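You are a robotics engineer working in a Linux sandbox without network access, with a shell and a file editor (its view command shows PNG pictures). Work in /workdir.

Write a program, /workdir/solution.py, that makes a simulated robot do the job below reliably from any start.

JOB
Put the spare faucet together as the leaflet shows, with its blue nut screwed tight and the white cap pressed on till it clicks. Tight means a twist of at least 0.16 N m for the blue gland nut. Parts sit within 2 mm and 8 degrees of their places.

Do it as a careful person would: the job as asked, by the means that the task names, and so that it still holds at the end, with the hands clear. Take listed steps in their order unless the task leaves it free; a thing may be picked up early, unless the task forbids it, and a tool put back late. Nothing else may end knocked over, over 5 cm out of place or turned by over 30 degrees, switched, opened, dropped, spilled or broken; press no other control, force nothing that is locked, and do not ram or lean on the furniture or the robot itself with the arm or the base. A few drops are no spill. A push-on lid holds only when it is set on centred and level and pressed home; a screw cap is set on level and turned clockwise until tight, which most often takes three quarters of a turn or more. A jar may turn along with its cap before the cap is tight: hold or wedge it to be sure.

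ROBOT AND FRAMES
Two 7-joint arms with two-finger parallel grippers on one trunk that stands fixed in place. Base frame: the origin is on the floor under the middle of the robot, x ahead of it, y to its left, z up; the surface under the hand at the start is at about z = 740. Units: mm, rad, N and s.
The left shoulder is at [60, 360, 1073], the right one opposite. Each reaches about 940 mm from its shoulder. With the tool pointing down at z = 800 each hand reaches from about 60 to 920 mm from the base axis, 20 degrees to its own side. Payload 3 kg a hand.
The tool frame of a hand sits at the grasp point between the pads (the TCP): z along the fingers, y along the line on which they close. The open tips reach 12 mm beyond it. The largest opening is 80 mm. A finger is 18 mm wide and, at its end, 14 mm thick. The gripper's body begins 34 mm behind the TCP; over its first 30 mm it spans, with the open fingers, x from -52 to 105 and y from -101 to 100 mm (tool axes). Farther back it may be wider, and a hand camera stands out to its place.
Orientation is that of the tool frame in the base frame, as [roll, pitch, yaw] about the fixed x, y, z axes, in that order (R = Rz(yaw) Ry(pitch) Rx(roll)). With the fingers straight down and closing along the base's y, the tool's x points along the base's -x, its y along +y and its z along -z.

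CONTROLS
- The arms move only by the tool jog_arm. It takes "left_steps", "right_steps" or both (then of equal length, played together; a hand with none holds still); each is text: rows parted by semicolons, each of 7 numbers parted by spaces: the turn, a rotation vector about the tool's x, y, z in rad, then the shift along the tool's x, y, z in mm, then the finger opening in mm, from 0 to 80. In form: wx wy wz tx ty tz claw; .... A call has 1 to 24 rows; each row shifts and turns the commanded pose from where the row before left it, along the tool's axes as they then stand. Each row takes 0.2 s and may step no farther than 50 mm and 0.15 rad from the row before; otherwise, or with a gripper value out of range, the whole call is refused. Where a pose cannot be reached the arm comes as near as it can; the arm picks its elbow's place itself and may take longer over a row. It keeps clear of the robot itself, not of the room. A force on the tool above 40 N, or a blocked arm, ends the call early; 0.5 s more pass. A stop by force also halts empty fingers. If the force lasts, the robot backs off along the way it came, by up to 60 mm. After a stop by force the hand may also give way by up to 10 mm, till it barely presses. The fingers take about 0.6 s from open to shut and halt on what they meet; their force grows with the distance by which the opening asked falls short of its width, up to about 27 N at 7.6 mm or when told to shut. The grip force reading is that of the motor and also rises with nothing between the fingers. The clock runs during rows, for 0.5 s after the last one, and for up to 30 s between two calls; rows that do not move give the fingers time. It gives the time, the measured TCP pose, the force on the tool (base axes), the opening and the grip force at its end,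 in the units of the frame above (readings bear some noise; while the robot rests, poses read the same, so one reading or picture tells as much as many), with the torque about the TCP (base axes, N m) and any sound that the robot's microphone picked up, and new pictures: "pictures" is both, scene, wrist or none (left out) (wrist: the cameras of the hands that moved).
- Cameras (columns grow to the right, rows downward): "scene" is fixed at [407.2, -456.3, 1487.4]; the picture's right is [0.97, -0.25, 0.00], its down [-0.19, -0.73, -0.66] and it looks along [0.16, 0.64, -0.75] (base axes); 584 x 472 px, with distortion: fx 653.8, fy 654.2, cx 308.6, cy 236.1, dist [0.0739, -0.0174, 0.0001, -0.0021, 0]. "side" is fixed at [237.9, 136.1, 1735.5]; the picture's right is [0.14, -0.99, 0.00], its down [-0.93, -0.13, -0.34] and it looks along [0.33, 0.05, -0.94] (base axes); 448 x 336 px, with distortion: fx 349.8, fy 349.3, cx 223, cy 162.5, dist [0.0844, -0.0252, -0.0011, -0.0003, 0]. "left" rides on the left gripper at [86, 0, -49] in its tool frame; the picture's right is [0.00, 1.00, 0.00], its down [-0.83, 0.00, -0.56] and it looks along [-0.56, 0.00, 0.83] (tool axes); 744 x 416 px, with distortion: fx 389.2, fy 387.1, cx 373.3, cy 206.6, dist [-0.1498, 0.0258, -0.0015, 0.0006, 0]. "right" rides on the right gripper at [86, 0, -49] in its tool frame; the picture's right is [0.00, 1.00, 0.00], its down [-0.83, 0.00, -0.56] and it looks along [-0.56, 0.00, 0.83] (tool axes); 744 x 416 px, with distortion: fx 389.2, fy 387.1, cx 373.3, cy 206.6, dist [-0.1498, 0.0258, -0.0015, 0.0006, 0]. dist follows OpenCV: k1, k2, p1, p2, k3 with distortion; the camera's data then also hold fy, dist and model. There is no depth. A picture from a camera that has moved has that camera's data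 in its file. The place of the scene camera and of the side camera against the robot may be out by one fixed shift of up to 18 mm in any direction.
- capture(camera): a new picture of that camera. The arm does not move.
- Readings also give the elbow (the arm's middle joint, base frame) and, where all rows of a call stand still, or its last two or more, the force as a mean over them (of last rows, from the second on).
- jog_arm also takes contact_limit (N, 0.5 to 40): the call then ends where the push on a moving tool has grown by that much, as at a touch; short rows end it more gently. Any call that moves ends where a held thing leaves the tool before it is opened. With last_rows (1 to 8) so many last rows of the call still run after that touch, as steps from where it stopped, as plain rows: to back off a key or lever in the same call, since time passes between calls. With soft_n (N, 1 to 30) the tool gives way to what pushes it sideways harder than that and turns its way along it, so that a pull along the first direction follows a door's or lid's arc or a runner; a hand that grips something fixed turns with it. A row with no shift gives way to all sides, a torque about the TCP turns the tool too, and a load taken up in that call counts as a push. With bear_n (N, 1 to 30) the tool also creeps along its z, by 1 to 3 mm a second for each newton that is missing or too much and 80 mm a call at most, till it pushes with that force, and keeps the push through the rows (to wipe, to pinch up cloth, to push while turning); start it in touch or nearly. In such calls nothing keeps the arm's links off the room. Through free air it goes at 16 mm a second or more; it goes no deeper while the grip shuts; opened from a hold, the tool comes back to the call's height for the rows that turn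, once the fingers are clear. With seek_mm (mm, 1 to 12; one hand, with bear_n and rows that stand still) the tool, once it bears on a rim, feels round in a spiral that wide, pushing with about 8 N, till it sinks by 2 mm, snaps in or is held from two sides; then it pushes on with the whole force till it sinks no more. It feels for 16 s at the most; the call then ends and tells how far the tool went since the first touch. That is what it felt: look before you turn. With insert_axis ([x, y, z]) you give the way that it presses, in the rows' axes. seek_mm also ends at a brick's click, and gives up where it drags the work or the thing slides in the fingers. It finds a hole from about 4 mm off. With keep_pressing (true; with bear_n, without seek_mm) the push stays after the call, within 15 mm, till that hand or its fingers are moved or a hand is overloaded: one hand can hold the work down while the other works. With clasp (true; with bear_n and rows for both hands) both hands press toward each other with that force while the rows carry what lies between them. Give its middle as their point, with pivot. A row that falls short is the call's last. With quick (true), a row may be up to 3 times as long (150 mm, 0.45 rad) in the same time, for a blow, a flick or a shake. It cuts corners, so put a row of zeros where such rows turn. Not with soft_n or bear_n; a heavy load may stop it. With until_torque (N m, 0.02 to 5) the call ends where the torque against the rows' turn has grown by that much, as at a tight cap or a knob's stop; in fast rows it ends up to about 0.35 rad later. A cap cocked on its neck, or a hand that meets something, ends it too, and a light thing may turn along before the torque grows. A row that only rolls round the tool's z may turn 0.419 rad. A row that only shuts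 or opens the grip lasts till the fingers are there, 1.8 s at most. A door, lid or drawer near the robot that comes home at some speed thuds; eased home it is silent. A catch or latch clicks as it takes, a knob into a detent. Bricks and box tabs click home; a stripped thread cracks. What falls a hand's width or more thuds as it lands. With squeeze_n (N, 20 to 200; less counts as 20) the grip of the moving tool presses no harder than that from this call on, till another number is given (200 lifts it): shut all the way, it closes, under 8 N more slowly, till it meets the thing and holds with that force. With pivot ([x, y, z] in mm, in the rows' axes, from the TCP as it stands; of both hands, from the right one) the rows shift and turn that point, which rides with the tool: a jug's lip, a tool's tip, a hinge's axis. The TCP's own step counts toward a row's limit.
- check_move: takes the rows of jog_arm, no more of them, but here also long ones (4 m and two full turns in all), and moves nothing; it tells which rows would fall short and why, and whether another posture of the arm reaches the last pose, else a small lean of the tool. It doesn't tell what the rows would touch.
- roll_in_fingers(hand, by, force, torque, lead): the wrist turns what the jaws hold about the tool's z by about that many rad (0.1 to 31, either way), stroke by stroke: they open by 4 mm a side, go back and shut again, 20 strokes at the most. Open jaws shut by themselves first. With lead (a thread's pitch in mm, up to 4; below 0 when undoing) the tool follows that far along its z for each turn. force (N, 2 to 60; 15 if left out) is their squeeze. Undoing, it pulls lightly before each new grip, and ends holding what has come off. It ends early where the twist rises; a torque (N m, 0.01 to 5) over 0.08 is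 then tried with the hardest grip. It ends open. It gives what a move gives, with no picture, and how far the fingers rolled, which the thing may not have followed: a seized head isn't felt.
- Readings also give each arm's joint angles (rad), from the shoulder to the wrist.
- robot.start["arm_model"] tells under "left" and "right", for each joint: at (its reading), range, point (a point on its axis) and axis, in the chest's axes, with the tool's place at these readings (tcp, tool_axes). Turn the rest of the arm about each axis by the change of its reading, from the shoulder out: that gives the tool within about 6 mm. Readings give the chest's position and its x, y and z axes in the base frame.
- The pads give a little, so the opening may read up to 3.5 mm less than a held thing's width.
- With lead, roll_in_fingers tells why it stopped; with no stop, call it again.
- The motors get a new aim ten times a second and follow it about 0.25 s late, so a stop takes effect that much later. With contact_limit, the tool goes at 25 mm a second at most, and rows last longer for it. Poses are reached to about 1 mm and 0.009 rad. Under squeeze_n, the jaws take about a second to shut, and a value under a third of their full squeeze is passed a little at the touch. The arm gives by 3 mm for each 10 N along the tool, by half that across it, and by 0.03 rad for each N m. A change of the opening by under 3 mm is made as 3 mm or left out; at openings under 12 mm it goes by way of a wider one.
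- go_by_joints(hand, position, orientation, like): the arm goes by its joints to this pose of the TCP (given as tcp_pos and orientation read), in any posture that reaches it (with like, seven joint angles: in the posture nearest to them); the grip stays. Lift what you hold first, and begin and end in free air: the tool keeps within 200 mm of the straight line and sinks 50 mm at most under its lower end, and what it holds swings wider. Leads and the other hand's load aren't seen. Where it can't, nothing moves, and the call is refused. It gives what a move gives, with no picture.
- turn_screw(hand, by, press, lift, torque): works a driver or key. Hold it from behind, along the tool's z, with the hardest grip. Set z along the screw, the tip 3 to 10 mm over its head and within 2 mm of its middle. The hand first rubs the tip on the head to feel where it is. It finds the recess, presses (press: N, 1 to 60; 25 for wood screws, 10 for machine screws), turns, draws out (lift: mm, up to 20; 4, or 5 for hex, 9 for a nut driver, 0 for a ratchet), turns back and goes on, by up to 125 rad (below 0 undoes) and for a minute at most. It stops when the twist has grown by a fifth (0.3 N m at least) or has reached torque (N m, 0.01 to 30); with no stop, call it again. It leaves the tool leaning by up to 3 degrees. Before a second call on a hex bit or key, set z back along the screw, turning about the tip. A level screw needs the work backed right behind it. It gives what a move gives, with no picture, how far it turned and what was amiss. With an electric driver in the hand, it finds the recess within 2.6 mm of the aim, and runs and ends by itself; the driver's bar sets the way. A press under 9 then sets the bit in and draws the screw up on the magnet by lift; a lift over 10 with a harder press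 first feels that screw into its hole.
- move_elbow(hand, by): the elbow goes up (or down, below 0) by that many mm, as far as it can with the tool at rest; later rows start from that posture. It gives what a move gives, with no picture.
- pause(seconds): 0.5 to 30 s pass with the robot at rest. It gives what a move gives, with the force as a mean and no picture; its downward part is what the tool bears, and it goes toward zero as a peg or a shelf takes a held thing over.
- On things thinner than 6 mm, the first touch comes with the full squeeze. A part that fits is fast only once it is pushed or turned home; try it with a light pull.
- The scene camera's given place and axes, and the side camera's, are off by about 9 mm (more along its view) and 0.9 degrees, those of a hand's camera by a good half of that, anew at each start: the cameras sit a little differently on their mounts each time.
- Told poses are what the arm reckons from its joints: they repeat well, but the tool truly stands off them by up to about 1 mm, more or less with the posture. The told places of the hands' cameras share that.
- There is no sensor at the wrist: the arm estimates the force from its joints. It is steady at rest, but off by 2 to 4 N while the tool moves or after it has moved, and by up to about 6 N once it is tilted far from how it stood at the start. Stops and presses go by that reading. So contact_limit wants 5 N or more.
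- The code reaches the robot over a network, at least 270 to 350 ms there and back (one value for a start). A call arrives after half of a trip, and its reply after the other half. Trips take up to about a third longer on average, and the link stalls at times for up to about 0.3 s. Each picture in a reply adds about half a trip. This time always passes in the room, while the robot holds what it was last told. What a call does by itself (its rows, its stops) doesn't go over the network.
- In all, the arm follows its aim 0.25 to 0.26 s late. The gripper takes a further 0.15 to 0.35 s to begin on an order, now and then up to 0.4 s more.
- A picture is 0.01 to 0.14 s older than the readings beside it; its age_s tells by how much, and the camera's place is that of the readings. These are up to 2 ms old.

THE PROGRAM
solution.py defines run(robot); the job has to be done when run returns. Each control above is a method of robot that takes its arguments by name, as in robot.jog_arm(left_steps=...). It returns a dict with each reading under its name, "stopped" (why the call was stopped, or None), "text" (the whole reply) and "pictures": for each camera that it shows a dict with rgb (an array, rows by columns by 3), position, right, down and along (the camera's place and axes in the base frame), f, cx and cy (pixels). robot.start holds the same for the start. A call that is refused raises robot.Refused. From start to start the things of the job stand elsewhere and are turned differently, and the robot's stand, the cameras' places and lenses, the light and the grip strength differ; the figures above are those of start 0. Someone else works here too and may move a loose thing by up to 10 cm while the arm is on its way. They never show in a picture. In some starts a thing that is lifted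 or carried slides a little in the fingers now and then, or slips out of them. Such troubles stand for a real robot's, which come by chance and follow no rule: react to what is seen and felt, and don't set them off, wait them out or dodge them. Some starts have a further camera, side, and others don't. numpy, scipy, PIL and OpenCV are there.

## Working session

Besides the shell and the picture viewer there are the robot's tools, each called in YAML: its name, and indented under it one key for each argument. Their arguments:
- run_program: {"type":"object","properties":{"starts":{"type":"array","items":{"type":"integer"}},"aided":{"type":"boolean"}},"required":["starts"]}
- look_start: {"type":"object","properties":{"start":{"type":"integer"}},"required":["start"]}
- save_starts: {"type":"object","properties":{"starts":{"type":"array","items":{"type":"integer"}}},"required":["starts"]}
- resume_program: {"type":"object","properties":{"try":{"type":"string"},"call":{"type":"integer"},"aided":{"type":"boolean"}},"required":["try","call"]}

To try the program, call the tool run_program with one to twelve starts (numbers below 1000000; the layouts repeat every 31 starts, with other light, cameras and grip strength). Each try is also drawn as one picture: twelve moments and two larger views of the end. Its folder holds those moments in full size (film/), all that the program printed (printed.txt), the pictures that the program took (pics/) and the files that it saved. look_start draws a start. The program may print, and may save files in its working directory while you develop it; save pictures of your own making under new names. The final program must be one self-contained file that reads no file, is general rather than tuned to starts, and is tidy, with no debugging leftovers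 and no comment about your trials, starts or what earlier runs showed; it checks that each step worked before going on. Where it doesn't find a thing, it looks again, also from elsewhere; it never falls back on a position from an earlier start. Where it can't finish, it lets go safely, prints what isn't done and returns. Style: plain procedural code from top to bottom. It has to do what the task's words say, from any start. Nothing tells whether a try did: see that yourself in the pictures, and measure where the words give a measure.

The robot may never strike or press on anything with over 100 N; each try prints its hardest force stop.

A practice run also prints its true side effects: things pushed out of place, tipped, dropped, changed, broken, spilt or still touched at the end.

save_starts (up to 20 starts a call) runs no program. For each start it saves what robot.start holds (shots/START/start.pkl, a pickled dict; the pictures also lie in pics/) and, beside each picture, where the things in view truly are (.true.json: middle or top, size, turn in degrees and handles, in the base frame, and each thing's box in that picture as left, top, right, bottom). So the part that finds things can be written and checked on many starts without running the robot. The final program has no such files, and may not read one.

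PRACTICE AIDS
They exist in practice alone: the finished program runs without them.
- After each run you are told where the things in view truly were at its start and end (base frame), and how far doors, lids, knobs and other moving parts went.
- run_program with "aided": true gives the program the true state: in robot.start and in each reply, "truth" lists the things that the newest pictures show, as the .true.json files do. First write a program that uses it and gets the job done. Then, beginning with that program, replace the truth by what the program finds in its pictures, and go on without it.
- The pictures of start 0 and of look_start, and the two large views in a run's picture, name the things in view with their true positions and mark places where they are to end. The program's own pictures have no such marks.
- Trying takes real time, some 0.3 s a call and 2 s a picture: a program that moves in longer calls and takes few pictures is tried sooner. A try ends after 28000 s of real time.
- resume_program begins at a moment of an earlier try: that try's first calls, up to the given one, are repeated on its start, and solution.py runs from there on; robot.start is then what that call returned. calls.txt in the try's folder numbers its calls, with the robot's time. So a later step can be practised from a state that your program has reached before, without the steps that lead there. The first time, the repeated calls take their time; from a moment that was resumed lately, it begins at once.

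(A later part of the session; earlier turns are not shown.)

run_program:
  starts: [7104,7105,7106,7107,7108,7109,7110,7111,7112,7113,7114,7123]

```text
start 7104: the program ran to its end; ended at 955 s after 615 calls; force stops 1, the hardest at 40 N; side effects: none; picture: runs/090_start7104/film.png
truly, at the start (base frame, mm): steel strainer cup middle [823.0, 243.0, 746.0], turned -134.0 degrees; black seat ring middle [812.0, -145.0, 745.0], turned 96.0 degrees; white valve disc middle [653.0, -18.0, 745.0], turned 54.0 degrees; brass spindle middle [731.0, 194.0, 766.0], turned -15.0 degrees; red packing ring middle [594.0, 194.0, 745.0], turned -19.0 degrees; blue faucet lever middle [503.0, -68.0, 746.0], turned -109.0 degrees; blue gland nut middle [626.0, 74.0, 748.0], turned -63.0 degrees; white lever cap middle [735.0, -61.0, 746.0], turned -2.0 degrees
truly, at the end (base frame, mm): steel strainer cup middle [720.0, 70.0, 800.0], turned -126.0 degrees; black seat ring middle [720.0, 70.0, 811.0], turned -160.0 degrees; white valve disc middle [720.0, 70.0, 822.0], turned -88.0 degrees; brass spindle middle [720.0, 70.0, 854.0], turned 1.0 degrees; red packing ring middle [720.0, 70.0, 841.0], turned 2.0 degrees; blue faucet lever middle [692.0, 69.0, 867.0], turned -179.0 degrees; blue gland nut middle [720.0, 70.0, 844.0], turned -10.0 degrees; white lever cap middle [720.0, 70.0, 880.0], turned -43.0 degrees; fan wheel middle [620.0, -460.0, 761.0], turned -90.0 degrees
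fitting the seat ring: stopped in row 4 (left hand): the held thing left the tool; the commanded pose is now the measured one

start 7105: the program ran to its end; ended at 887 s after 535 calls; force stops 0; side effects: none; picture: runs/090_start7105/film.png
truly, at the start (base frame, mm): steel strainer cup middle [561.0, -27.0, 746.0], turned 37.0 degrees; black seat ring middle [648.0, 299.0, 745.0], turned 174.0 degrees; white valve disc middle [600.0, 97.0, 745.0], turned -95.0 degrees; brass spindle middle [678.0, -119.0, 766.0], turned -39.0 degrees; red packing ring middle [713.0, 417.0, 745.0], turned -69.0 degrees; blue faucet lever middle [773.0, -7.0, 746.0], turned 6.0 degrees; blue gland nut middle [586.0, -190.0, 748.0], turned 122.0 degrees; white lever cap middle [505.0, 112.0, 746.0], turned 156.0 degrees
truly, at the end (base frame, mm): steel strainer cup middle [670.0, 71.0, 800.0], turned -14.0 degrees; black seat ring middle [670.0, 71.0, 811.0], turned -176.0 degrees; white valve disc middle [670.0, 71.0, 822.0], turned 90.0 degrees; brass spindle middle [670.0, 70.0, 854.0], turned 0.0 degrees; blue faucet lever middle [642.0, 70.0, 867.0], turned -180.0 degrees; blue gland nut middle [670.0, 70.0, 844.0], turned 168.0 degrees; white lever cap middle [670.0, 70.0, 880.0], turned -174.0 degrees; fan wheel middle [570.0, -460.0, 761.0], turned -90.0 degrees; faucet leaflet middle [929.0, 154.0, 873.0], turned -89.0 degrees
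fitting the lever: stopped in row 24 (left hand): the held thing left the tool; the commanded pose is now the measured one

start 7106: the program ran to its end; ended at 1089 s after 661 calls; force stops 0; side effects: none; picture: runs/090_start7106/film.png
truly, at the start (base frame, mm): steel strainer cup middle [829.0, 213.0, 746.0], turned 89.0 degrees; black seat ring middle [720.0, -205.0, 745.0], turned 164.0 degrees; white valve disc middle [749.0, -32.0, 745.0], turned 88.0 degrees; brass spindle middle [868.0, -150.0, 766.0], turned 29.0 degrees; red packing ring middle [844.0, 273.0, 745.0], turned 86.0 degrees; blue faucet lever middle [658.0, -97.0, 746.0], turned -109.0 degrees; blue gland nut middle [746.0, 184.0, 748.0], turned 87.0 degrees; white lever cap middle [593.0, 13.0, 746.0], turned 91.0 degrees
truly, at the end (base frame, mm): steel strainer cup middle [770.0, 70.0, 800.0], turned 58.0 degrees; black seat ring middle [770.0, 70.0, 811.0], turned -145.0 degrees; white valve disc middle [770.0, 70.0, 822.0], turned 90.0 degrees; brass spindle middle [770.0, 70.0, 854.0], turned 91.0 degrees; red packing ring middle [770.0, 70.0, 841.0], turned 96.0 degrees; blue faucet lever middle [742.0, 69.0, 867.0], turned -179.0 degrees; blue gland nut middle [770.0, 70.0, 844.0], turned 140.0 degrees; white lever cap middle [770.0, 70.0, 880.0], turned 111.0 degrees; fan wheel middle [670.0, -460.0, 761.0], turned -90.0 degrees
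fitting the seat ring: the looks of the right camera do not agree
fitting the cap: stopped in row 1 (left hand): the held thing left the tool; the commanded pose is now the measured one

start 7107: the program ran to its end; ended at 684 s after 426 calls; force stops 0; side effects: none; picture: runs/090_start7107/film.png
truly, at the start (base frame, mm): steel strainer cup middle [616.0, 262.0, 746.0], turned -73.0 degrees; black seat ring middle [610.0, -31.0, 745.0], turned 95.0 degrees; white valve disc middle [600.0, 355.0, 745.0], turned -64.0 degrees; brass spindle middle [503.0, -124.0, 766.0], turned -35.0 degrees; red packing ring middle [472.0, 117.0, 745.0], turned -56.0 degrees; blue faucet lever middle [565.0, -242.0, 746.0], turned -30.0 degrees; blue gland nut middle [668.0, 190.0, 748.0], turned -93.0 degrees; white lever cap middle [724.0, 407.0, 746.0], turned -1.0 degrees
truly, at the end (base frame, mm): steel strainer cup middle [720.0, 70.0, 800.0], turned -62.0 degrees; black seat ring middle [720.0, 70.0, 811.0], turned 165.0 degrees; white valve disc middle [720.0, 70.0, 822.0], turned 88.0 degrees; brass spindle middle [720.0, 70.0, 854.0], turned 0.0 degrees; red packing ring middle [720.0, 70.0, 841.0], turned -26.0 degrees; blue faucet lever middle [692.0, 70.0, 867.0], turned -180.0 degrees; blue gland nut middle [720.0, 70.0, 844.0], turned -48.0 degrees; white lever cap middle [720.0, 70.0, 880.0], turned -1.0 degrees; fan wheel middle [620.0, -460.0, 761.0], turned -90.0 degrees

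start 7108: the program ran to its end; ended at 1263 s after 776 calls; force stops 0; side effects: none; picture: runs/090_start7108/film.png
truly, at the start (base frame, mm): steel strainer cup middle [476.0, 231.0, 746.0], turned 84.0 degrees; black seat ring middle [725.0, -170.0, 745.0], turned 143.0 degrees; white valve disc middle [694.0, -83.0, 745.0], turned -111.0 degrees; brass spindle middle [755.0, -84.0, 766.0], turned 1.0 degrees; red packing ring middle [546.0, 59.0, 745.0], turned -40.0 degrees; blue faucet lever middle [599.0, -204.0, 746.0], turned -107.0 degrees; blue gland nut middle [677.0, 222.0, 748.0], turned -73.0 degrees; white lever cap middle [646.0, -22.0, 746.0], turned -20.0 degrees
truly, at the end (base frame, mm): steel strainer cup middle [720.0, 70.0, 800.0], turned 127.0 degrees; black seat ring middle [720.0, 70.0, 811.0], turned -113.0 degrees; white valve disc middle [720.0, 70.0, 822.0], turned -91.0 degrees; brass spindle middle [720.0, 70.0, 854.0], turned -180.0 degrees; red packing ring middle [720.0, 70.0, 841.0], turned -8.0 degrees; blue faucet lever middle [692.0, 70.0, 867.0], turned -180.0 degrees; blue gland nut middle [720.0, 70.0, 844.0], turned -58.0 degrees; white lever cap middle [720.0, 70.0, 880.0], turned -80.0 degrees; fan wheel middle [620.0, -460.0, 761.0], turned -90.0 degrees
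fitting the seat ring: stopped in row 4 (right hand): the held thing left the tool; the commanded pose is now the measured one
fitting the spindle: stopped in row 4 (right hand): the held thing left the tool; the commanded pose is now the measured one
fitting the spindle: stopped in row 8 (left hand): the held thing left the tool; the commanded pose is now the measured one
fitting the spindle: stopped in row 2 (right hand): the held thing left the tool; the commanded pose is now the measured one

start 7109: the program ran to its end; ended at 727 s after 440 calls; force stops 0; side effects: none; picture: runs/090_start7109/film.png
truly, at the start (base frame, mm): steel strainer cup middle [650.0, 325.0, 746.0], turned -64.0 degrees; black seat ring middle [582.0, 163.0, 745.0], turned -110.0 degrees; white valve disc middle [549.0, 309.0, 745.0], turned 94.0 degrees; brass spindle middle [627.0, 236.0, 766.0], turned -137.0 degrees; red packing ring middle [633.0, 452.0, 745.0], turned 138.0 degrees; blue faucet lever middle [698.0, -89.0, 746.0], turned -22.0 degrees; blue gland nut middle [730.0, 51.0, 748.0], turned -21.0 degrees; white lever cap middle [567.0, 118.0, 746.0], turned 74.0 degrees
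truly, at the end (base frame, mm): steel strainer cup middle [720.0, 170.0, 800.0], turned -64.0 degrees; black seat ring middle [720.0, 170.0, 811.0], turned -166.0 degrees; white valve disc middle [720.0, 170.0, 822.0], turned 90.0 degrees; brass spindle middle [720.0, 170.0, 854.0], turned -89.0 degrees; red packing ring middle [720.0, 170.0, 841.0], turned 127.0 degrees; blue faucet lever middle [692.0, 169.0, 867.0], turned -179.0 degrees; blue gland nut middle [720.0, 170.0, 844.0], turned -78.0 degrees; white lever cap middle [720.0, 170.0, 880.0], turned 83.0 degrees; fan wheel middle [620.0, -360.0, 761.0], turned -90.0 degrees
fitting the lever: stopped in row 5 (left hand): the held thing left the tool; the commanded pose is now the measured one

start 7110: the program ran to its end; ended at 782 s after 486 calls; force stops 0; side effects: none; picture: runs/090_start7110/film.png
truly, at the start (base frame, mm): steel strainer cup middle [718.0, 259.0, 746.0], turned -98.0 degrees; black seat ring middle [522.0, -174.0, 745.0], turned 22.0 degrees; white valve disc middle [494.0, 181.0, 745.0], turned 173.0 degrees; brass spindle middle [577.0, -191.0, 766.0], turned 81.0 degrees; red packing ring middle [491.0, 277.0, 745.0], turned -79.0 degrees; blue faucet lever middle [740.0, -187.0, 746.0], turned -105.0 degrees; blue gland nut middle [647.0, -112.0, 748.0], turned -94.0 degrees; white lever cap middle [594.0, 190.0, 746.0], turned 89.0 degrees
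truly, at the end (base frame, mm): steel strainer cup middle [720.0, 70.0, 800.0], turned -91.0 degrees; black seat ring middle [720.0, 70.0, 811.0], turned 80.0 degrees; white valve disc middle [720.0, 71.0, 822.0], turned -91.0 degrees; brass spindle middle [720.0, 70.0, 854.0], turned 90.0 degrees; red packing ring middle [720.0, 70.0, 841.0], turned -70.0 degrees; blue faucet lever middle [692.0, 70.0, 867.0], turned 180.0 degrees; blue gland nut middle [720.0, 70.0, 844.0], turned -49.0 degrees; white lever cap middle [720.0, 70.0, 880.0], turned 108.0 degrees; fan wheel middle [620.0, -460.0, 761.0], turned -90.0 degrees; faucet leaflet middle [917.0, 162.0, 873.0], turned -87.0 degrees

start 7111: the program ran to its end; ended at 1054 s after 652 calls; force stops 2, the hardest at 40 N; side effects: none; picture: runs/090_start7111/film.png
truly, at the start (base frame, mm): steel strainer cup middle [557.0, 96.0, 746.0], turned 28.0 degrees; black seat ring middle [786.0, -146.0, 745.0], turned 68.0 degrees; white valve disc middle [610.0, 247.0, 745.0], turned 123.0 degrees; brass spindle middle [684.0, -167.0, 766.0], turned 132.0 degrees; red packing ring middle [775.0, 342.0, 745.0], turned 171.0 degrees; blue faucet lever middle [562.0, -191.0, 746.0], turned 3.0 degrees; blue gland nut middle [596.0, -1.0, 748.0], turned 25.0 degrees; white lever cap middle [507.0, 123.0, 746.0], turned 149.0 degrees; fan wheel middle [570.0, -460.0, 761.0], turned -90.0 degrees
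truly, at the end (base frame, mm): steel strainer cup middle [670.0, 70.0, 800.0], turned 87.0 degrees; black seat ring middle [670.0, 70.0, 811.0], turned 159.0 degrees; white valve disc middle [670.0, 70.0, 822.0], turned -91.0 degrees; brass spindle middle [670.0, 70.0, 854.0], turned -180.0 degrees; red packing ring middle [670.0, 70.0, 841.0], turned -179.0 degrees; blue faucet lever middle [642.0, 69.0, 867.0], turned -179.0 degrees; blue gland nut middle [670.0, 70.0, 844.0], turned -8.0 degrees; white lever cap middle [670.0, 70.0, 880.0], turned 179.0 degrees; fan wheel middle [570.0, -460.0, 761.0], turned -90.0 degrees; faucet leaflet middle [920.0, 127.0, 873.0], turned -87.0 degrees
fitting the seat ring: the looks of the right camera do not agree
fitting the nut: stopped in row 5 (left hand): the force on the tool passed its limit at 40 N (the readings are from after the stop); the commanded pose is now the measured one

start 7112: the program ran to its end; ended at 1042 s after 610 calls; force stops 0; side effects: none; picture: runs/090_start7112/film.png
truly, at the start (base frame, mm): steel strainer cup middle [689.0, -2.0, 746.0], turned -25.0 degrees; black seat ring middle [722.0, -61.0, 745.0], turned -43.0 degrees; white valve disc middle [721.0, 241.0, 745.0], turned -115.0 degrees; brass spindle middle [651.0, -88.0, 766.0], turned -149.0 degrees; red packing ring middle [624.0, 158.0, 745.0], turned -40.0 degrees; blue faucet lever middle [636.0, -221.0, 746.0], turned 135.0 degrees; blue gland nut middle [527.0, 85.0, 748.0], turned -159.0 degrees; white lever cap middle [665.0, 307.0, 746.0], turned 94.0 degrees
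truly, at the end (base frame, mm): steel strainer cup middle [770.0, 70.0, 800.0], turned -153.0 degrees; black seat ring middle [770.0, 70.0, 811.0], turned -100.0 degrees; white valve disc middle [770.0, 70.0, 822.0], turned -89.0 degrees; brass spindle middle [770.0, 70.0, 854.0], turned -90.0 degrees; red packing ring middle [770.0, 70.0, 841.0], turned -20.0 degrees; blue faucet lever middle [742.0, 70.0, 867.0], turned -180.0 degrees; blue gland nut middle [770.0, 70.0, 844.0], turned -126.0 degrees; white lever cap middle [770.0, 70.0, 880.0], turned 94.0 degrees; fan wheel middle [670.0, -460.0, 761.0], turned -90.0 degrees
fitting the strainer: it is not in its place

start 7113: the program ran to its end; ended at 996 s after 599 calls; force stops 0; side effects: none; picture: runs/090_start7113/film.png
truly, at the start (base frame, mm): steel strainer cup middle [765.0, 230.0, 746.0], turned -5.0 degrees; black seat ring middle [797.0, -269.0, 745.0], turned -83.0 degrees; white valve disc middle [758.0, -94.0, 745.0], turned -44.0 degrees; brass spindle middle [706.0, 113.0, 766.0], turned 162.0 degrees; red packing ring middle [704.0, 334.0, 745.0], turned -67.0 degrees; blue faucet lever middle [670.0, -95.0, 746.0], turned 60.0 degrees; blue gland nut middle [636.0, 128.0, 748.0], turned 121.0 degrees; white lever cap middle [716.0, 257.0, 746.0], turned -105.0 degrees; fan wheel middle [670.0, -460.0, 761.0], turned -90.0 degrees
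truly, at the end (base frame, mm): steel strainer cup middle [770.0, 70.0, 800.0], turned -51.0 degrees; black seat ring middle [770.0, 70.0, 811.0], turned -42.0 degrees; white valve disc middle [770.0, 70.0, 822.0], turned 89.0 degrees; brass spindle middle [770.0, 70.0, 854.0], turned -90.0 degrees; red packing ring middle [770.0, 70.0, 841.0], turned -84.0 degrees; blue faucet lever middle [742.0, 70.0, 867.0], turned 180.0 degrees; blue gland nut middle [770.0, 70.0, 844.0], turned 142.0 degrees; white lever cap middle [770.0, 70.0, 880.0], turned -100.0 degrees; fan wheel middle [670.0, -460.0, 761.0], turned -90.0 degrees

start 7114: the program ran to its end; ended at 840 s after 507 calls; force stops 2, the hardest at 40 N; side effects: none; picture: runs/090_start7114/film.png
truly, at the start (base frame, mm): steel strainer cup middle [631.0, 176.0, 746.0], turned -123.0 degrees; black seat ring middle [545.0, -39.0, 745.0], turned 66.0 degrees; white valve disc middle [799.0, 262.0, 745.0], turned 80.0 degrees; brass spindle middle [779.0, -237.0, 766.0], turned -22.0 degrees; red packing ring middle [559.0, 173.0, 745.0], turned -21.0 degrees; blue faucet lever middle [615.0, 9.0, 746.0], turned 95.0 degrees; blue gland nut middle [793.0, -137.0, 748.0], turned -37.0 degrees; white lever cap middle [617.0, 350.0, 746.0], turned -78.0 degrees
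truly, at the end (base frame, mm): steel strainer cup middle [721.0, 70.0, 800.0], turned -91.0 degrees; black seat ring middle [720.0, 70.0, 811.0], turned 106.0 degrees; white valve disc middle [720.0, 70.0, 822.0], turned 88.0 degrees; brass spindle middle [720.0, 70.0, 854.0], turned 1.0 degrees; red packing ring middle [720.0, 70.0, 841.0], turned 0.0 degrees; blue faucet lever middle [692.0, 70.0, 867.0], turned -180.0 degrees; blue gland nut middle [720.0, 70.0, 844.0], turned 31.0 degrees; white lever cap middle [720.0, 70.0, 880.0], turned -78.0 degrees; fan wheel middle [620.0, -460.0, 761.0], turned -90.0 degrees

start 7123: the program ran to its end; ended at 893 s after 535 calls; force stops 0; side effects: none; picture: runs/090_start7123/film.png
truly, at the start (base frame, mm): steel strainer cup middle [720.0, 271.0, 746.0], turned -60.0 degrees; black seat ring middle [538.0, -7.0, 745.0], turned 55.0 degrees; white valve disc middle [765.0, -77.0, 745.0], turned 103.0 degrees; brass spindle middle [679.0, 79.0, 766.0], turned -90.0 degrees; red packing ring middle [648.0, 244.0, 745.0], turned 162.0 degrees; blue faucet lever middle [757.0, -155.0, 746.0], turned 0.0 degrees; blue gland nut middle [764.0, 161.0, 748.0], turned -126.0 degrees; white lever cap middle [658.0, 167.0, 746.0], turned -83.0 degrees; fan wheel middle [720.0, -460.0, 761.0], turned -90.0 degrees
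truly, at the end (base frame, mm): steel strainer cup middle [820.0, 70.0, 800.0], turned -56.0 degrees; black seat ring middle [821.0, 70.0, 811.0], turned 88.0 degrees; white valve disc middle [819.0, 70.0, 822.0], turned 89.0 degrees; brass spindle middle [820.0, 70.0, 854.0], turned -90.0 degrees; red packing ring middle [820.0, 70.0, 841.0], turned 164.0 degrees; blue faucet lever middle [792.0, 70.0, 867.0], turned -180.0 degrees; blue gland nut middle [820.0, 70.0, 844.0], turned -71.0 degrees; white lever cap middle [820.0, 70.0, 880.0], turned -63.0 degrees
```

```bash
cd /workdir; cmp solution.py dev/final_v10.py && echo same; ls runs | tail -15; grep -n "press(" dev/src/*.py | head -30
```

```text
same
087_start7080
088_start7080
089_start7083
090_start7104
090_start7105
090_start7106
090_start7107
090_start7108
090_start7109
090_start7110
090_start7111
090_start7112
090_start7113
090_start7114
090_start7123
dev/src/b_move.py:196:        with contextlib.suppress(robot.Refused):
dev/src/e_steps.py:8:def press(force, **options):
dev/src/e_steps.py:19:            press(force)
dev/src/e_steps.py:46:            short -= press(8, **options)
dev/src/e_steps.py:51:        press(11)
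dev/src/e_steps.py:142:        press(6)
dev/src/e_steps.py:153:        press(force)
```

```bash
cd /workdir; cat dev/src/d_*.py | head -420
```

```text
# ---------------------------------------------------------------- choosing a grip

def clearance(points, p, yaw, lean, opening):
    """How near the hand in this pose comes to any of the points, up to 60."""
    half = opening / 2
    finger = [[(-9, half, -8), (9, half + 15, TIP)], [(-11, half, -34), (11, half + 28, -8)]]
    x, y, z = (frame(yaw, lean).T @ (points - p).T).astype(np.float32)
    low, high = np.float32(finger + HAND).transpose(1, 2, 0)[..., None]
    gaps = (np.maximum(np.maximum(low[k] - q, q - high[k]), 0) for k, q in enumerate((x, np.abs(y), z)))
    return float(np.sqrt(sum(gap * gap for gap in gaps).min(initial=60 ** 2)))


def obstacles(but=None, near=None):
    others = [part_points(name, part)[::3] for name, part in world['parts'].items() if name != but]
    points = np.vstack([world['fixed']] + others)
    return points if near is None else points[np.linalg.norm(points[:, :2] - near[:2], axis=1) < 300]


def unmap(name):
    """A part that the first looks missed stands in the map as a small obstacle of its own; take that out."""
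    gaps = cdist(world['fixed'][:, :2], part_points(name, world['parts'][name])[::3, :2]).min(axis=1)
    if gaps.min() < 5 and not np.any((gaps > 45) & (gaps < 55)):
        world['fixed'] = world['fixed'][gaps > 45]


def hidden_share(name, p, yaw, lean):
    """How much of the part's rim the faucet hides from the camera of a hand in this pose."""
    radius, _, top = PARTS[name]['drums'][0]
    camera = p + frame(yaw, lean) @ CAMERA
    rim = arc(radius, top, 0, 165, 12)[0] + world['parts'][name]['pose'][:3] - camera
    others = world['faucet'] - camera
    along = others @ rim.T / np.sum(rim ** 2, axis=1)
    aside = np.sum(others ** 2, axis=1)[:, None] - along ** 2 * np.sum(rim ** 2, axis=1)
    return np.mean(np.any((aside < 4 ** 2) & (along < 1), axis=0))


def over_tips(lean):
    """The height of the TCP over the lowest corner of the fingertips."""
    return TIP * np.cos(np.radians(lean)) + 8.5 * np.sin(np.radians(abs(lean)))


def fitting_yaw(name, turned):
    """The hand's yaw over the faucet when it holds the part turned by so much against itself."""
    middle = bearing('left', world['bore']) if world['lean'] else 0
    if name == 'disc':                    # its windows lie across the spout
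        return middle + wrap(world['spout'] + 90 - turned - middle, 180)
    if name == 'lever':
        return wrap(world['spout'] - turned)
    return wrap(world['spout'], 90) if name == 'spindle' else 0.0


def possible_grips(name):
    """Ways to hold the part, whatever the room: the place of the fingertips against it, the hand's
    yaw and lean, the lean to set it down with, the width held and a price for being awkward."""
    yaw, tipped = world['parts'][name]['pose'][3], world['parts'][name]['tipped']
    width, tips, radius = PARTS[name]['width'], PARTS[name]['tips'], PARTS[name]['drums'][0][0]
    leans = {world['lean'], 0, 9, 16, 24, 31, -12, -24, -34, -42, -49}
    turns, lowest = range(0, 360, 10), tips if name == 'spindle' else 2
    if tipped == 90 and name == 'lever':  # on its edge, by the flats of its handle
        for lean, end, turn in itertools.product(leans, (0, 180), (0, 20, -20)):
            yield (0, 0, 5), yaw + end + turn, lean, lean, HANDLE[2] + 1, abs(lean) + abs(turn)
        return
    if tipped == 90:
        turns = (yaw, yaw + 180)
        tips = lowest = 2 if name == 'spindle' else max(2, radius - 9)
    if tipped and name == 'lever':        # stood on the end of its handle, it topples the right way up
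        yield (0, 0, lowest), yaw, 32, -80, width, -100
    elif tipped:                          # rocking the hand turns the part by a quarter
        for turn in turns[:1] if tipped == 90 and name in ('spindle', *FACES) else turns:
            yield (0, 0, lowest), turn, -48, 32, width, -100
    if tipped == 90:                      # gripped askew, it turns itself in line
        turns = [yaw + turn for turn in range(0, 360, 20) if name != 'spindle' or abs(wrap(turn, 180)) <= 20]
    if name == 'lever':                   # by its handle, or by its hub; far askew, a finger pushes the handle round
        for lean, end in itertools.product(leans, (0, 180)):
            yield 40 * spin(yaw)[:, 0] + (0, 0, 1.5), yaw + end, lean, lean, 14, 20 + abs(lean)
            for turn in (0, 8, -8, 18, -18):
                yield (0, 0, tips), yaw + end + turn, lean, lean, width, abs(lean) + 0.3 * abs(turn)
            for turn in (28, -28, 38, -38, 48, -48):
                yield spin(yaw + turn) @ (-4, 0, tips), yaw + end + turn, lean, lean, width + 1.5, abs(lean) + abs(turn)
    else:
        for lean, turn in itertools.product(leans, turns):
            steep = abs(lean) > STEEP
            for back in (0, 8 if name == 'spindle' else 5)[:1 + (steep and tipped != 90)]:
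                place = (0, 0, lowest if steep else tips) - back * np.sign(lean) * spin(turn)[:, 0]
                awkward = abs(lean + 30) + 3 * abs(wrap(turn - yaw, 180)) if tipped == 90 else abs(lean) + 2 * back
                yield place, turn, lean, lean, width, awkward


def over_grip(grip, height):
    """The place that high over the grip on the hand's way in, which slants with a steep lean."""
    back = 0.85 * height * np.tan(np.radians(grip['lean'])) * (abs(grip['lean']) > STEEP)
    return grip['p'] + spin(grip['yaw']) @ (-back, 0, height)


def reachable_grips(name):
    """The grips that a hand can reach, with their prices. A direct one takes the part straight on to the faucet."""
    part, grips = world['parts'][name], list(possible_grips(name))
    if part.get('rough'):
        grips = [grip for grip in grips if grip[2] == grip[3]]
    if near_plate(part['pose'], 40) and part['pose'][2] == TABLE:          # shallow grips clear the plate
        grips += [((*tips[:2], PLATE[1, 2] + 2.6), *rest, price + 150) for tips, *rest, price in grips if tips[2] < 7]
    for (tips, yaw, lean, release, width, price), hand in itertools.product(grips, SHOULDER):
        p = part['pose'][:3] + tips + (0, 0, over_tips(lean))
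        middle = bearing(hand, p) - 40 * SIDE[hand]
        yaw = middle + wrap(yaw - middle)
        grip = dict(hand=hand, p=p, yaw=yaw, lean=lean, release=release, width=width)
        if not (in_reach(hand, p, yaw, lean) and in_reach(hand, over_grip(grip, 55), yaw, lean)):
            continue
        final = fitting_yaw(name, wrap(part['pose'][3] - yaw))
        usual = np.allclose(tips, (0, 0, PARTS[name]['tips'])) and not (part['tipped'] or part.get('rough'))
        grip['direct'] = (hand == 'left' and lean == world['lean'] and usual and not near_plate(part['pose'], 10)
                          and abs(final) <= 70 and in_reach(hand, on_axis(40), final, lean))
        price += 0.15 * abs(final) if grip['direct'] else 100 + 15 * (hand == 'right')
        price += 0.1 * abs(yaw - bearing(hand, p))
        price += 60 * sum(same_grip(grip, failed, 25) for failed in world['failed'])
        price -= 60 * under_way(grip)
        for gap, dearer in [(17, 0), (10, 25)]:
            yield dict(grip, price=price + dearer, opening=width + gap)


def room_for(grip, points):
    """The least clearance on the hand's way in and as it shuts. Where that way begins, nothing may be over the hand."""
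    room = 60
    for height, fingers in [(0, 'opening'), (55, 'opening'), (0, 'width'), (18, 'opening'), (36, 'opening')]:
        if room > 0:
            among = np.vstack([points, world['under']]) if height == 55 else points
            room = min(room, clearance(among, over_grip(grip, height), grip['yaw'], grip['lean'], grip[fingers]))
    return room


def choose_grip(name):
    """The cheapest grip, with a price also on being short of room or of sight; None if there is none."""
    points, best = obstacles(name, world['parts'][name]['pose']), None
    for grip in sorted(reachable_grips(name), key=lambda grip: grip['price']):
        if best and grip['price'] >= best['price']:
            break
        room = room_for(grip, points)
        if room > 2.5 - under_way(grip):
            grip['price'] += 3 * max(0, 20 - room) + 20 * max(0, 8 - room)
            grip['price'] += 250 * hidden_share(name, over_grip(grip, 40), grip['yaw'], grip['lean'])
            if not best or grip['price'] < best['price']:
                best = grip
    return best


def same_grip(one, other, angle):
    return (one['hand'] == other['hand'] and np.linalg.norm(one['p'][:2] - other['p'][:2]) < 8
            and abs(one['yaw'] - other['yaw']) < angle and abs(one['lean'] - other['lean']) < angle / 2)


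def under_way(grip):
    """Whether the hand already stands on its way in to this grip."""
    arm = dict(world[grip['hand']], hand=grip['hand'])
    return same_grip(dict(grip, p=over_grip(grip, arm['p'][2] - grip['p'][2])), arm, 3)


def way_out(name, grip):
    """The shortest shift over the table after which the hand can take the part back along its way in."""
    points, own = obstacles(name, grip['p']), part_points(name, world['parts'][name])[::3]
    tall = points[points[:, 2] > TABLE + 22]
    tall -= np.clip(tall[:, 2:] - own[:, 2].max(), 0, 55) * (over_grip(grip, 1) - grip['p'])      # as the part passes
    for far, direction in itertools.product(range(0, 100, 6), range(0, 360, 30)):
        shift = spin(direction) @ (far, 0, min(far, 3))
        if (cdist(tall[:, :2], (own + shift)[:, :2]).min(initial=99) > 5
                and room_for(dict(grip, p=grip['p'] + shift, opening=grip['width']), points) > 1.4
                and all(clearance(points, grip['p'] + share * shift, grip['yaw'], grip['lean'], grip['width']) > 1.4
                        for share in (0.33, 0.67))):
            return shift
    raise Trouble('it is hemmed in')


# ---------------------------------------------------------------- taking and setting down

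def search(name):
    """Look for the part all over the table, from other places each time.

    Lying on or against something of its colour, it shows only as a change, which gives a rough place.
    """
    world['fallen'] = name
    for shift, turn in SURVEYS:
        if name in note_parts(survey(shift, turn)):
            return
    matches = []
    for first in world['first']:
        travel('left', *first['stance'])
        matches += spot_parts(shoot('left'), first)
    matches = [match for match in matches
               if match['score'] > 0.45 and not any(same_place(match, part) for part in world['parts'].values())]
    if not matches:
        raise Lost(f'the {name} is nowhere to be seen')
    world['parts'][name] = dict(max(matches, key=lambda match: match['score']), rough=True)


def look_closely(cam, name):
    """Spot and measure the part in a picture. A fit counts for less where the part was not also spotted."""
    before, spotted = world['parts'][name], note_parts([cam])
    seen = name in spotted
    replaced = not seen and any(same_place(before, other) for other in spotted.values())
    if world['parts'][name]['tipped'] == 90 or replaced:
        return dict(quality=float(seen))
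    sight = measure_part(cam, name, [world['parts'][name]['pose'], before['pose']][:1 + seen])
    sight['quality'] -= 0.15 * (not seen)
    if sight['quality'] > 0.35:
        world['parts'][name]['pose'] = sight['pose']
    return sight


def inspect(name):
    """Find out how a part lies that may have fallen: on its side from straight above, upside down from a slant."""
    hand, place = 'left', world['parts'][name]['pose'][:3]
    az = bearing(hand, place)
    p, yaw, lean = view_pose(place, 180, az - (180 if distance(hand, place) > 700 else 90), -32)
    world[hand]['opening'] = 80
    travel(hand, drawn_in(hand, p, yaw, lean), yaw, lean)
    note_parts([shoot(hand)])
    world['fallen'] = None
    if world['parts'][name]['tipped'] == 90 or name not in FACES:
        return
    for turn in (0, -60, 60, -120, -180):
        p = world['parts'][name]['pose'][:3] + (0, 0, 50)
        travel(hand, drawn_in(hand, p, az + turn, 0), az + turn, 0)
        cam = shoot(hand)
        sight = look_closely(cam, name)
        if sight['quality'] > 0.45:
            world['parts'][name]['tipped'] = 180 * upside_down(cam, name, sight['pose'])
            return


def make_room(name):
    """Move the nearest loose part that lies close to this one, and can be gripped, to a free spot."""
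    points = {other: part_points(other, part)[:, :2] for other, part in world['parts'].items()}
    gaps = {other: cdist(points[other], points[name]).min() for other in points if other != name}
    for other in sorted(gaps, key=gaps.get):
        if gaps[other] < 40 and choose_grip(other):
            take(other)
            return set_down()


def approach(name):
    """Bring a hand over the part, until two looks agree on how to grip it or its place can be had only roughly."""
    grip, looks, unclear = None, 0, []
    for count in range(12):
        if name not in world['parts']:
            search(name)
            if any(same_place(world['parts'][name], part) for part in unclear):
                world['parts'][name]['rough'] = True
        rough = world['parts'][name].get('rough')
        if name == world['fallen'] and not rough:
            inspect(name)
        unmap(name)
        last, grip = grip, choose_grip(name)
        if not grip:
            make_room(name)
            raise Trouble('no hand can get at it')
        hand = grip['hand']
        looks = looks + 1 if last and same_grip(grip, last, 5) else 0
        if looks == 2 and np.linalg.norm(grip['p'] - last['p']) < 3:
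            return grip
        if last and not looks and count > 2:          # a grip given up grows dearer, so that the choice comes to rest
            world['failed'].append(last)
        if looks:
            looks = 1
            low = 22 + grip['lean'] + max(0, world[hand]['mount'][2])
            move_exactly(hand, over_grip(grip, low if grip['direct'] else 50), grip['yaw'])
        else:
            world['failed'].append(grip)
            if not (world[hand].get('calibrated') or world['parts'][name]['tipped'] == 90 or rough):
                calibrate(hand, world['parts'][name]['pose'], lambda cam, _: look_closely(cam, name))
            world[hand]['opening'] = grip['opening']
            travel(hand, over_grip(grip, 55), grip['yaw'], grip['lean'])
            world['failed'].pop()
        if rough:
            return grip
        if look_closely(shoot(hand), name)['quality'] <= 0.35:
            unclear.append(world['parts'].pop(name))
            grip = None
    raise Trouble('it was not seen clearly')


def square_spindle(p):
    """Shut the fingers on the spindle's square, which turns it in line with them unless they jam on its corners."""
    hand, points = 'left', obstacles('spindle', p)
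    yaw, lean, opening = (world[hand][key] for key in ('yaw', 'lean', 'opening'))
    lower(hand, p)
    for turn in (0, 30, -30):
        if turn and not (in_reach(hand, p, yaw + turn, lean) and clearance(points, p, yaw + turn, lean, opening) > 2.5):
            continue
        move_exactly(hand, p, yaw + turn)
        square = abs(set_fingers(hand, 0) - SQUARE) < 1
        if square and turn:
            move(hand, p, yaw)
        set_fingers(hand, opening)
        if square:
            return
    raise Trouble('its square could not be turned')


def grasp(name, grip):
    """Go down on the part and shut the fingers. One that is not held as expected has to be set down and looked at."""
    hand, p, part = grip['hand'], grip['p'], world['parts'][name]
    lower(hand, p)
    width = set_fingers(hand, 0)
    if not 4 < width < 2 * PARTS[name]['drums'][0][0] + 2:
        set_fingers(hand, grip['opening'])
        raise Trouble('the fingers did not shut on it')
    unsure = part.get('rough') or abs(width - grip['width']) > 2.5
    if unsure:
        grip = dict(grip, width=width, release=grip['lean'], direct=False)
    if unsure or part['tipped'] or near_plate(p, 10):
        world['fallen'] = name
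    del world['parts'][name]
    here, axes = measured(hand)
    world['held'] = dict(grip, name=name, tipped=part['tipped'], turned=part['pose'][3] - grip['yaw'],
                         offset=(part['pose'][:3] - here) @ axes * (1, 0, 1),
                         points=(part_points(name, part) - here) @ axes)


def take(name):
    """Grip the part and lift it. Returns whether it can go straight on to the faucet."""
    grip = approach(name)
    world['failed'].append(grip)
    hand, p, out = grip['hand'], grip['p'], way_out(name, grip)
    world[hand]['retreat'] = over_grip(grip, 55)
    move(hand, over_grip(grip, 22), grip['yaw'])
    if name == 'spindle' and grip['direct']:          # held by its square: turned in the bore, it drags the disc
        p = p + (0, 0, 14)
        square_spindle(p)
        grip = dict(grip, p=p, width=SQUARE)
    grasp(name, grip)
    world['failed'].clear()
    if out.any():
        move(hand, p + (0, 0, 3))
        move(hand, p + out)
    retreat = world[hand].pop('retreat')
    if abs(grip['lean']) > STEEP:
        move(hand, retreat + out)
    rise(hand)
    return world['held']['direct']


def let_go():
    held = world.pop('held')
    set_fingers(held['hand'], held['width'] + 17)
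    rise(held['hand'])


def free_spots():
    """Bare places on the table within the left hand's easy reach, the roomiest first."""
    grid = level_grid(MAP_CORNER, MAP_SIZE, CELL, TABLE)[::4, ::4]
    bare = ndimage.distance_transform_edt(np.pad(world['bare'], 1))[1:-1:4, 1:-1:4] * CELL
    near = np.linalg.norm(grid - world['bore'], axis=2) < 400
    spots = grid[(bare > 45) & near & (np.abs(distance('left', grid) - 630) < 100)]
    points = obstacles()
    gaps = cdist(spots[:, :2], points[:, :2]) - 60 * (points[:, 2] > TABLE + 30)
    far = np.linalg.norm(spots - on_axis(-105) + (170, 0, 0), axis=1)
    return spots[np.argsort(0.05 * far - np.minimum(gaps.min(axis=1), 100))]


def landings():
    """Poses of the hand that put the held part on a free spot, each with how the part then lies."""
    held = world['held']
    hand, name, lean = held['hand'], held['name'], held['release']
    tipped, turned = held['tipped'], held['turned']
    if lean != held['lean']:
        tipped, turned = (0, 180) if name == 'lever' else (tipped - 90, 0)
    for spot, turn in itertools.product(free_spots(), (0, 40, -40, 80, -80)):
        yaw = az = bearing(hand, spot)
        if lean < -60:
            yaw -= 90 * SIDE[hand]
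        elif name == 'lever' or tipped:
            wanted = bearing('left', spot) - 90 if tipped else world['spout']
            yaw += SIDE[hand] * np.clip(wrap(SIDE[hand] * (wanted - turned - az) + 40) - 40, -170, 100)
        yaw += turn
        axes = frame(yaw, lean)
        p = spot - np.r_[(axes @ held['offset'])[:2], min((held['points'] @ axes[2]).min(), -over_tips(lean) - 3)]
        if (in_reach(hand, p, yaw, lean) and distance(hand, wrist_at(p, yaw, lean)) > 450
                and clearance(obstacles(name, p), p, yaw, lean, held['width'] + 17) > 15):
            yield p, yaw, dict(pose=np.r_[spot, yaw + turned], tipped=tipped)


def set_down():
    """Put the held part on a free spot, where the next grip is a good one."""
    held, choices = world['held'], []
    hand, name = held['hand'], held['name']
    for p, yaw, part in itertools.islice(landings(), 40):
        world['parts'][name] = part
        choices.append(((choose_grip(name) or dict(price=np.inf))['price'], p, yaw, part))
        if choices[-1][0] < 60:
            break
    if not choices:
        raise Trouble('there is no free spot on the table')
    _, p, yaw, world['parts'][name] = min(choices, key=lambda choice: choice[0])
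    travel(hand, p + (0, 0, 15), yaw, held['release'])
    move(hand, p - (0, 0, 1), step=2, contact_limit=6)
    if name == 'lever' and held['tipped'] == 90:      # one finger pushes it over
        set_fingers(hand, 30)
        move(hand, p + (0, 0, 8))
        move(hand, p + spin(yaw) @ (0, 28, 8))
    let_go()
```

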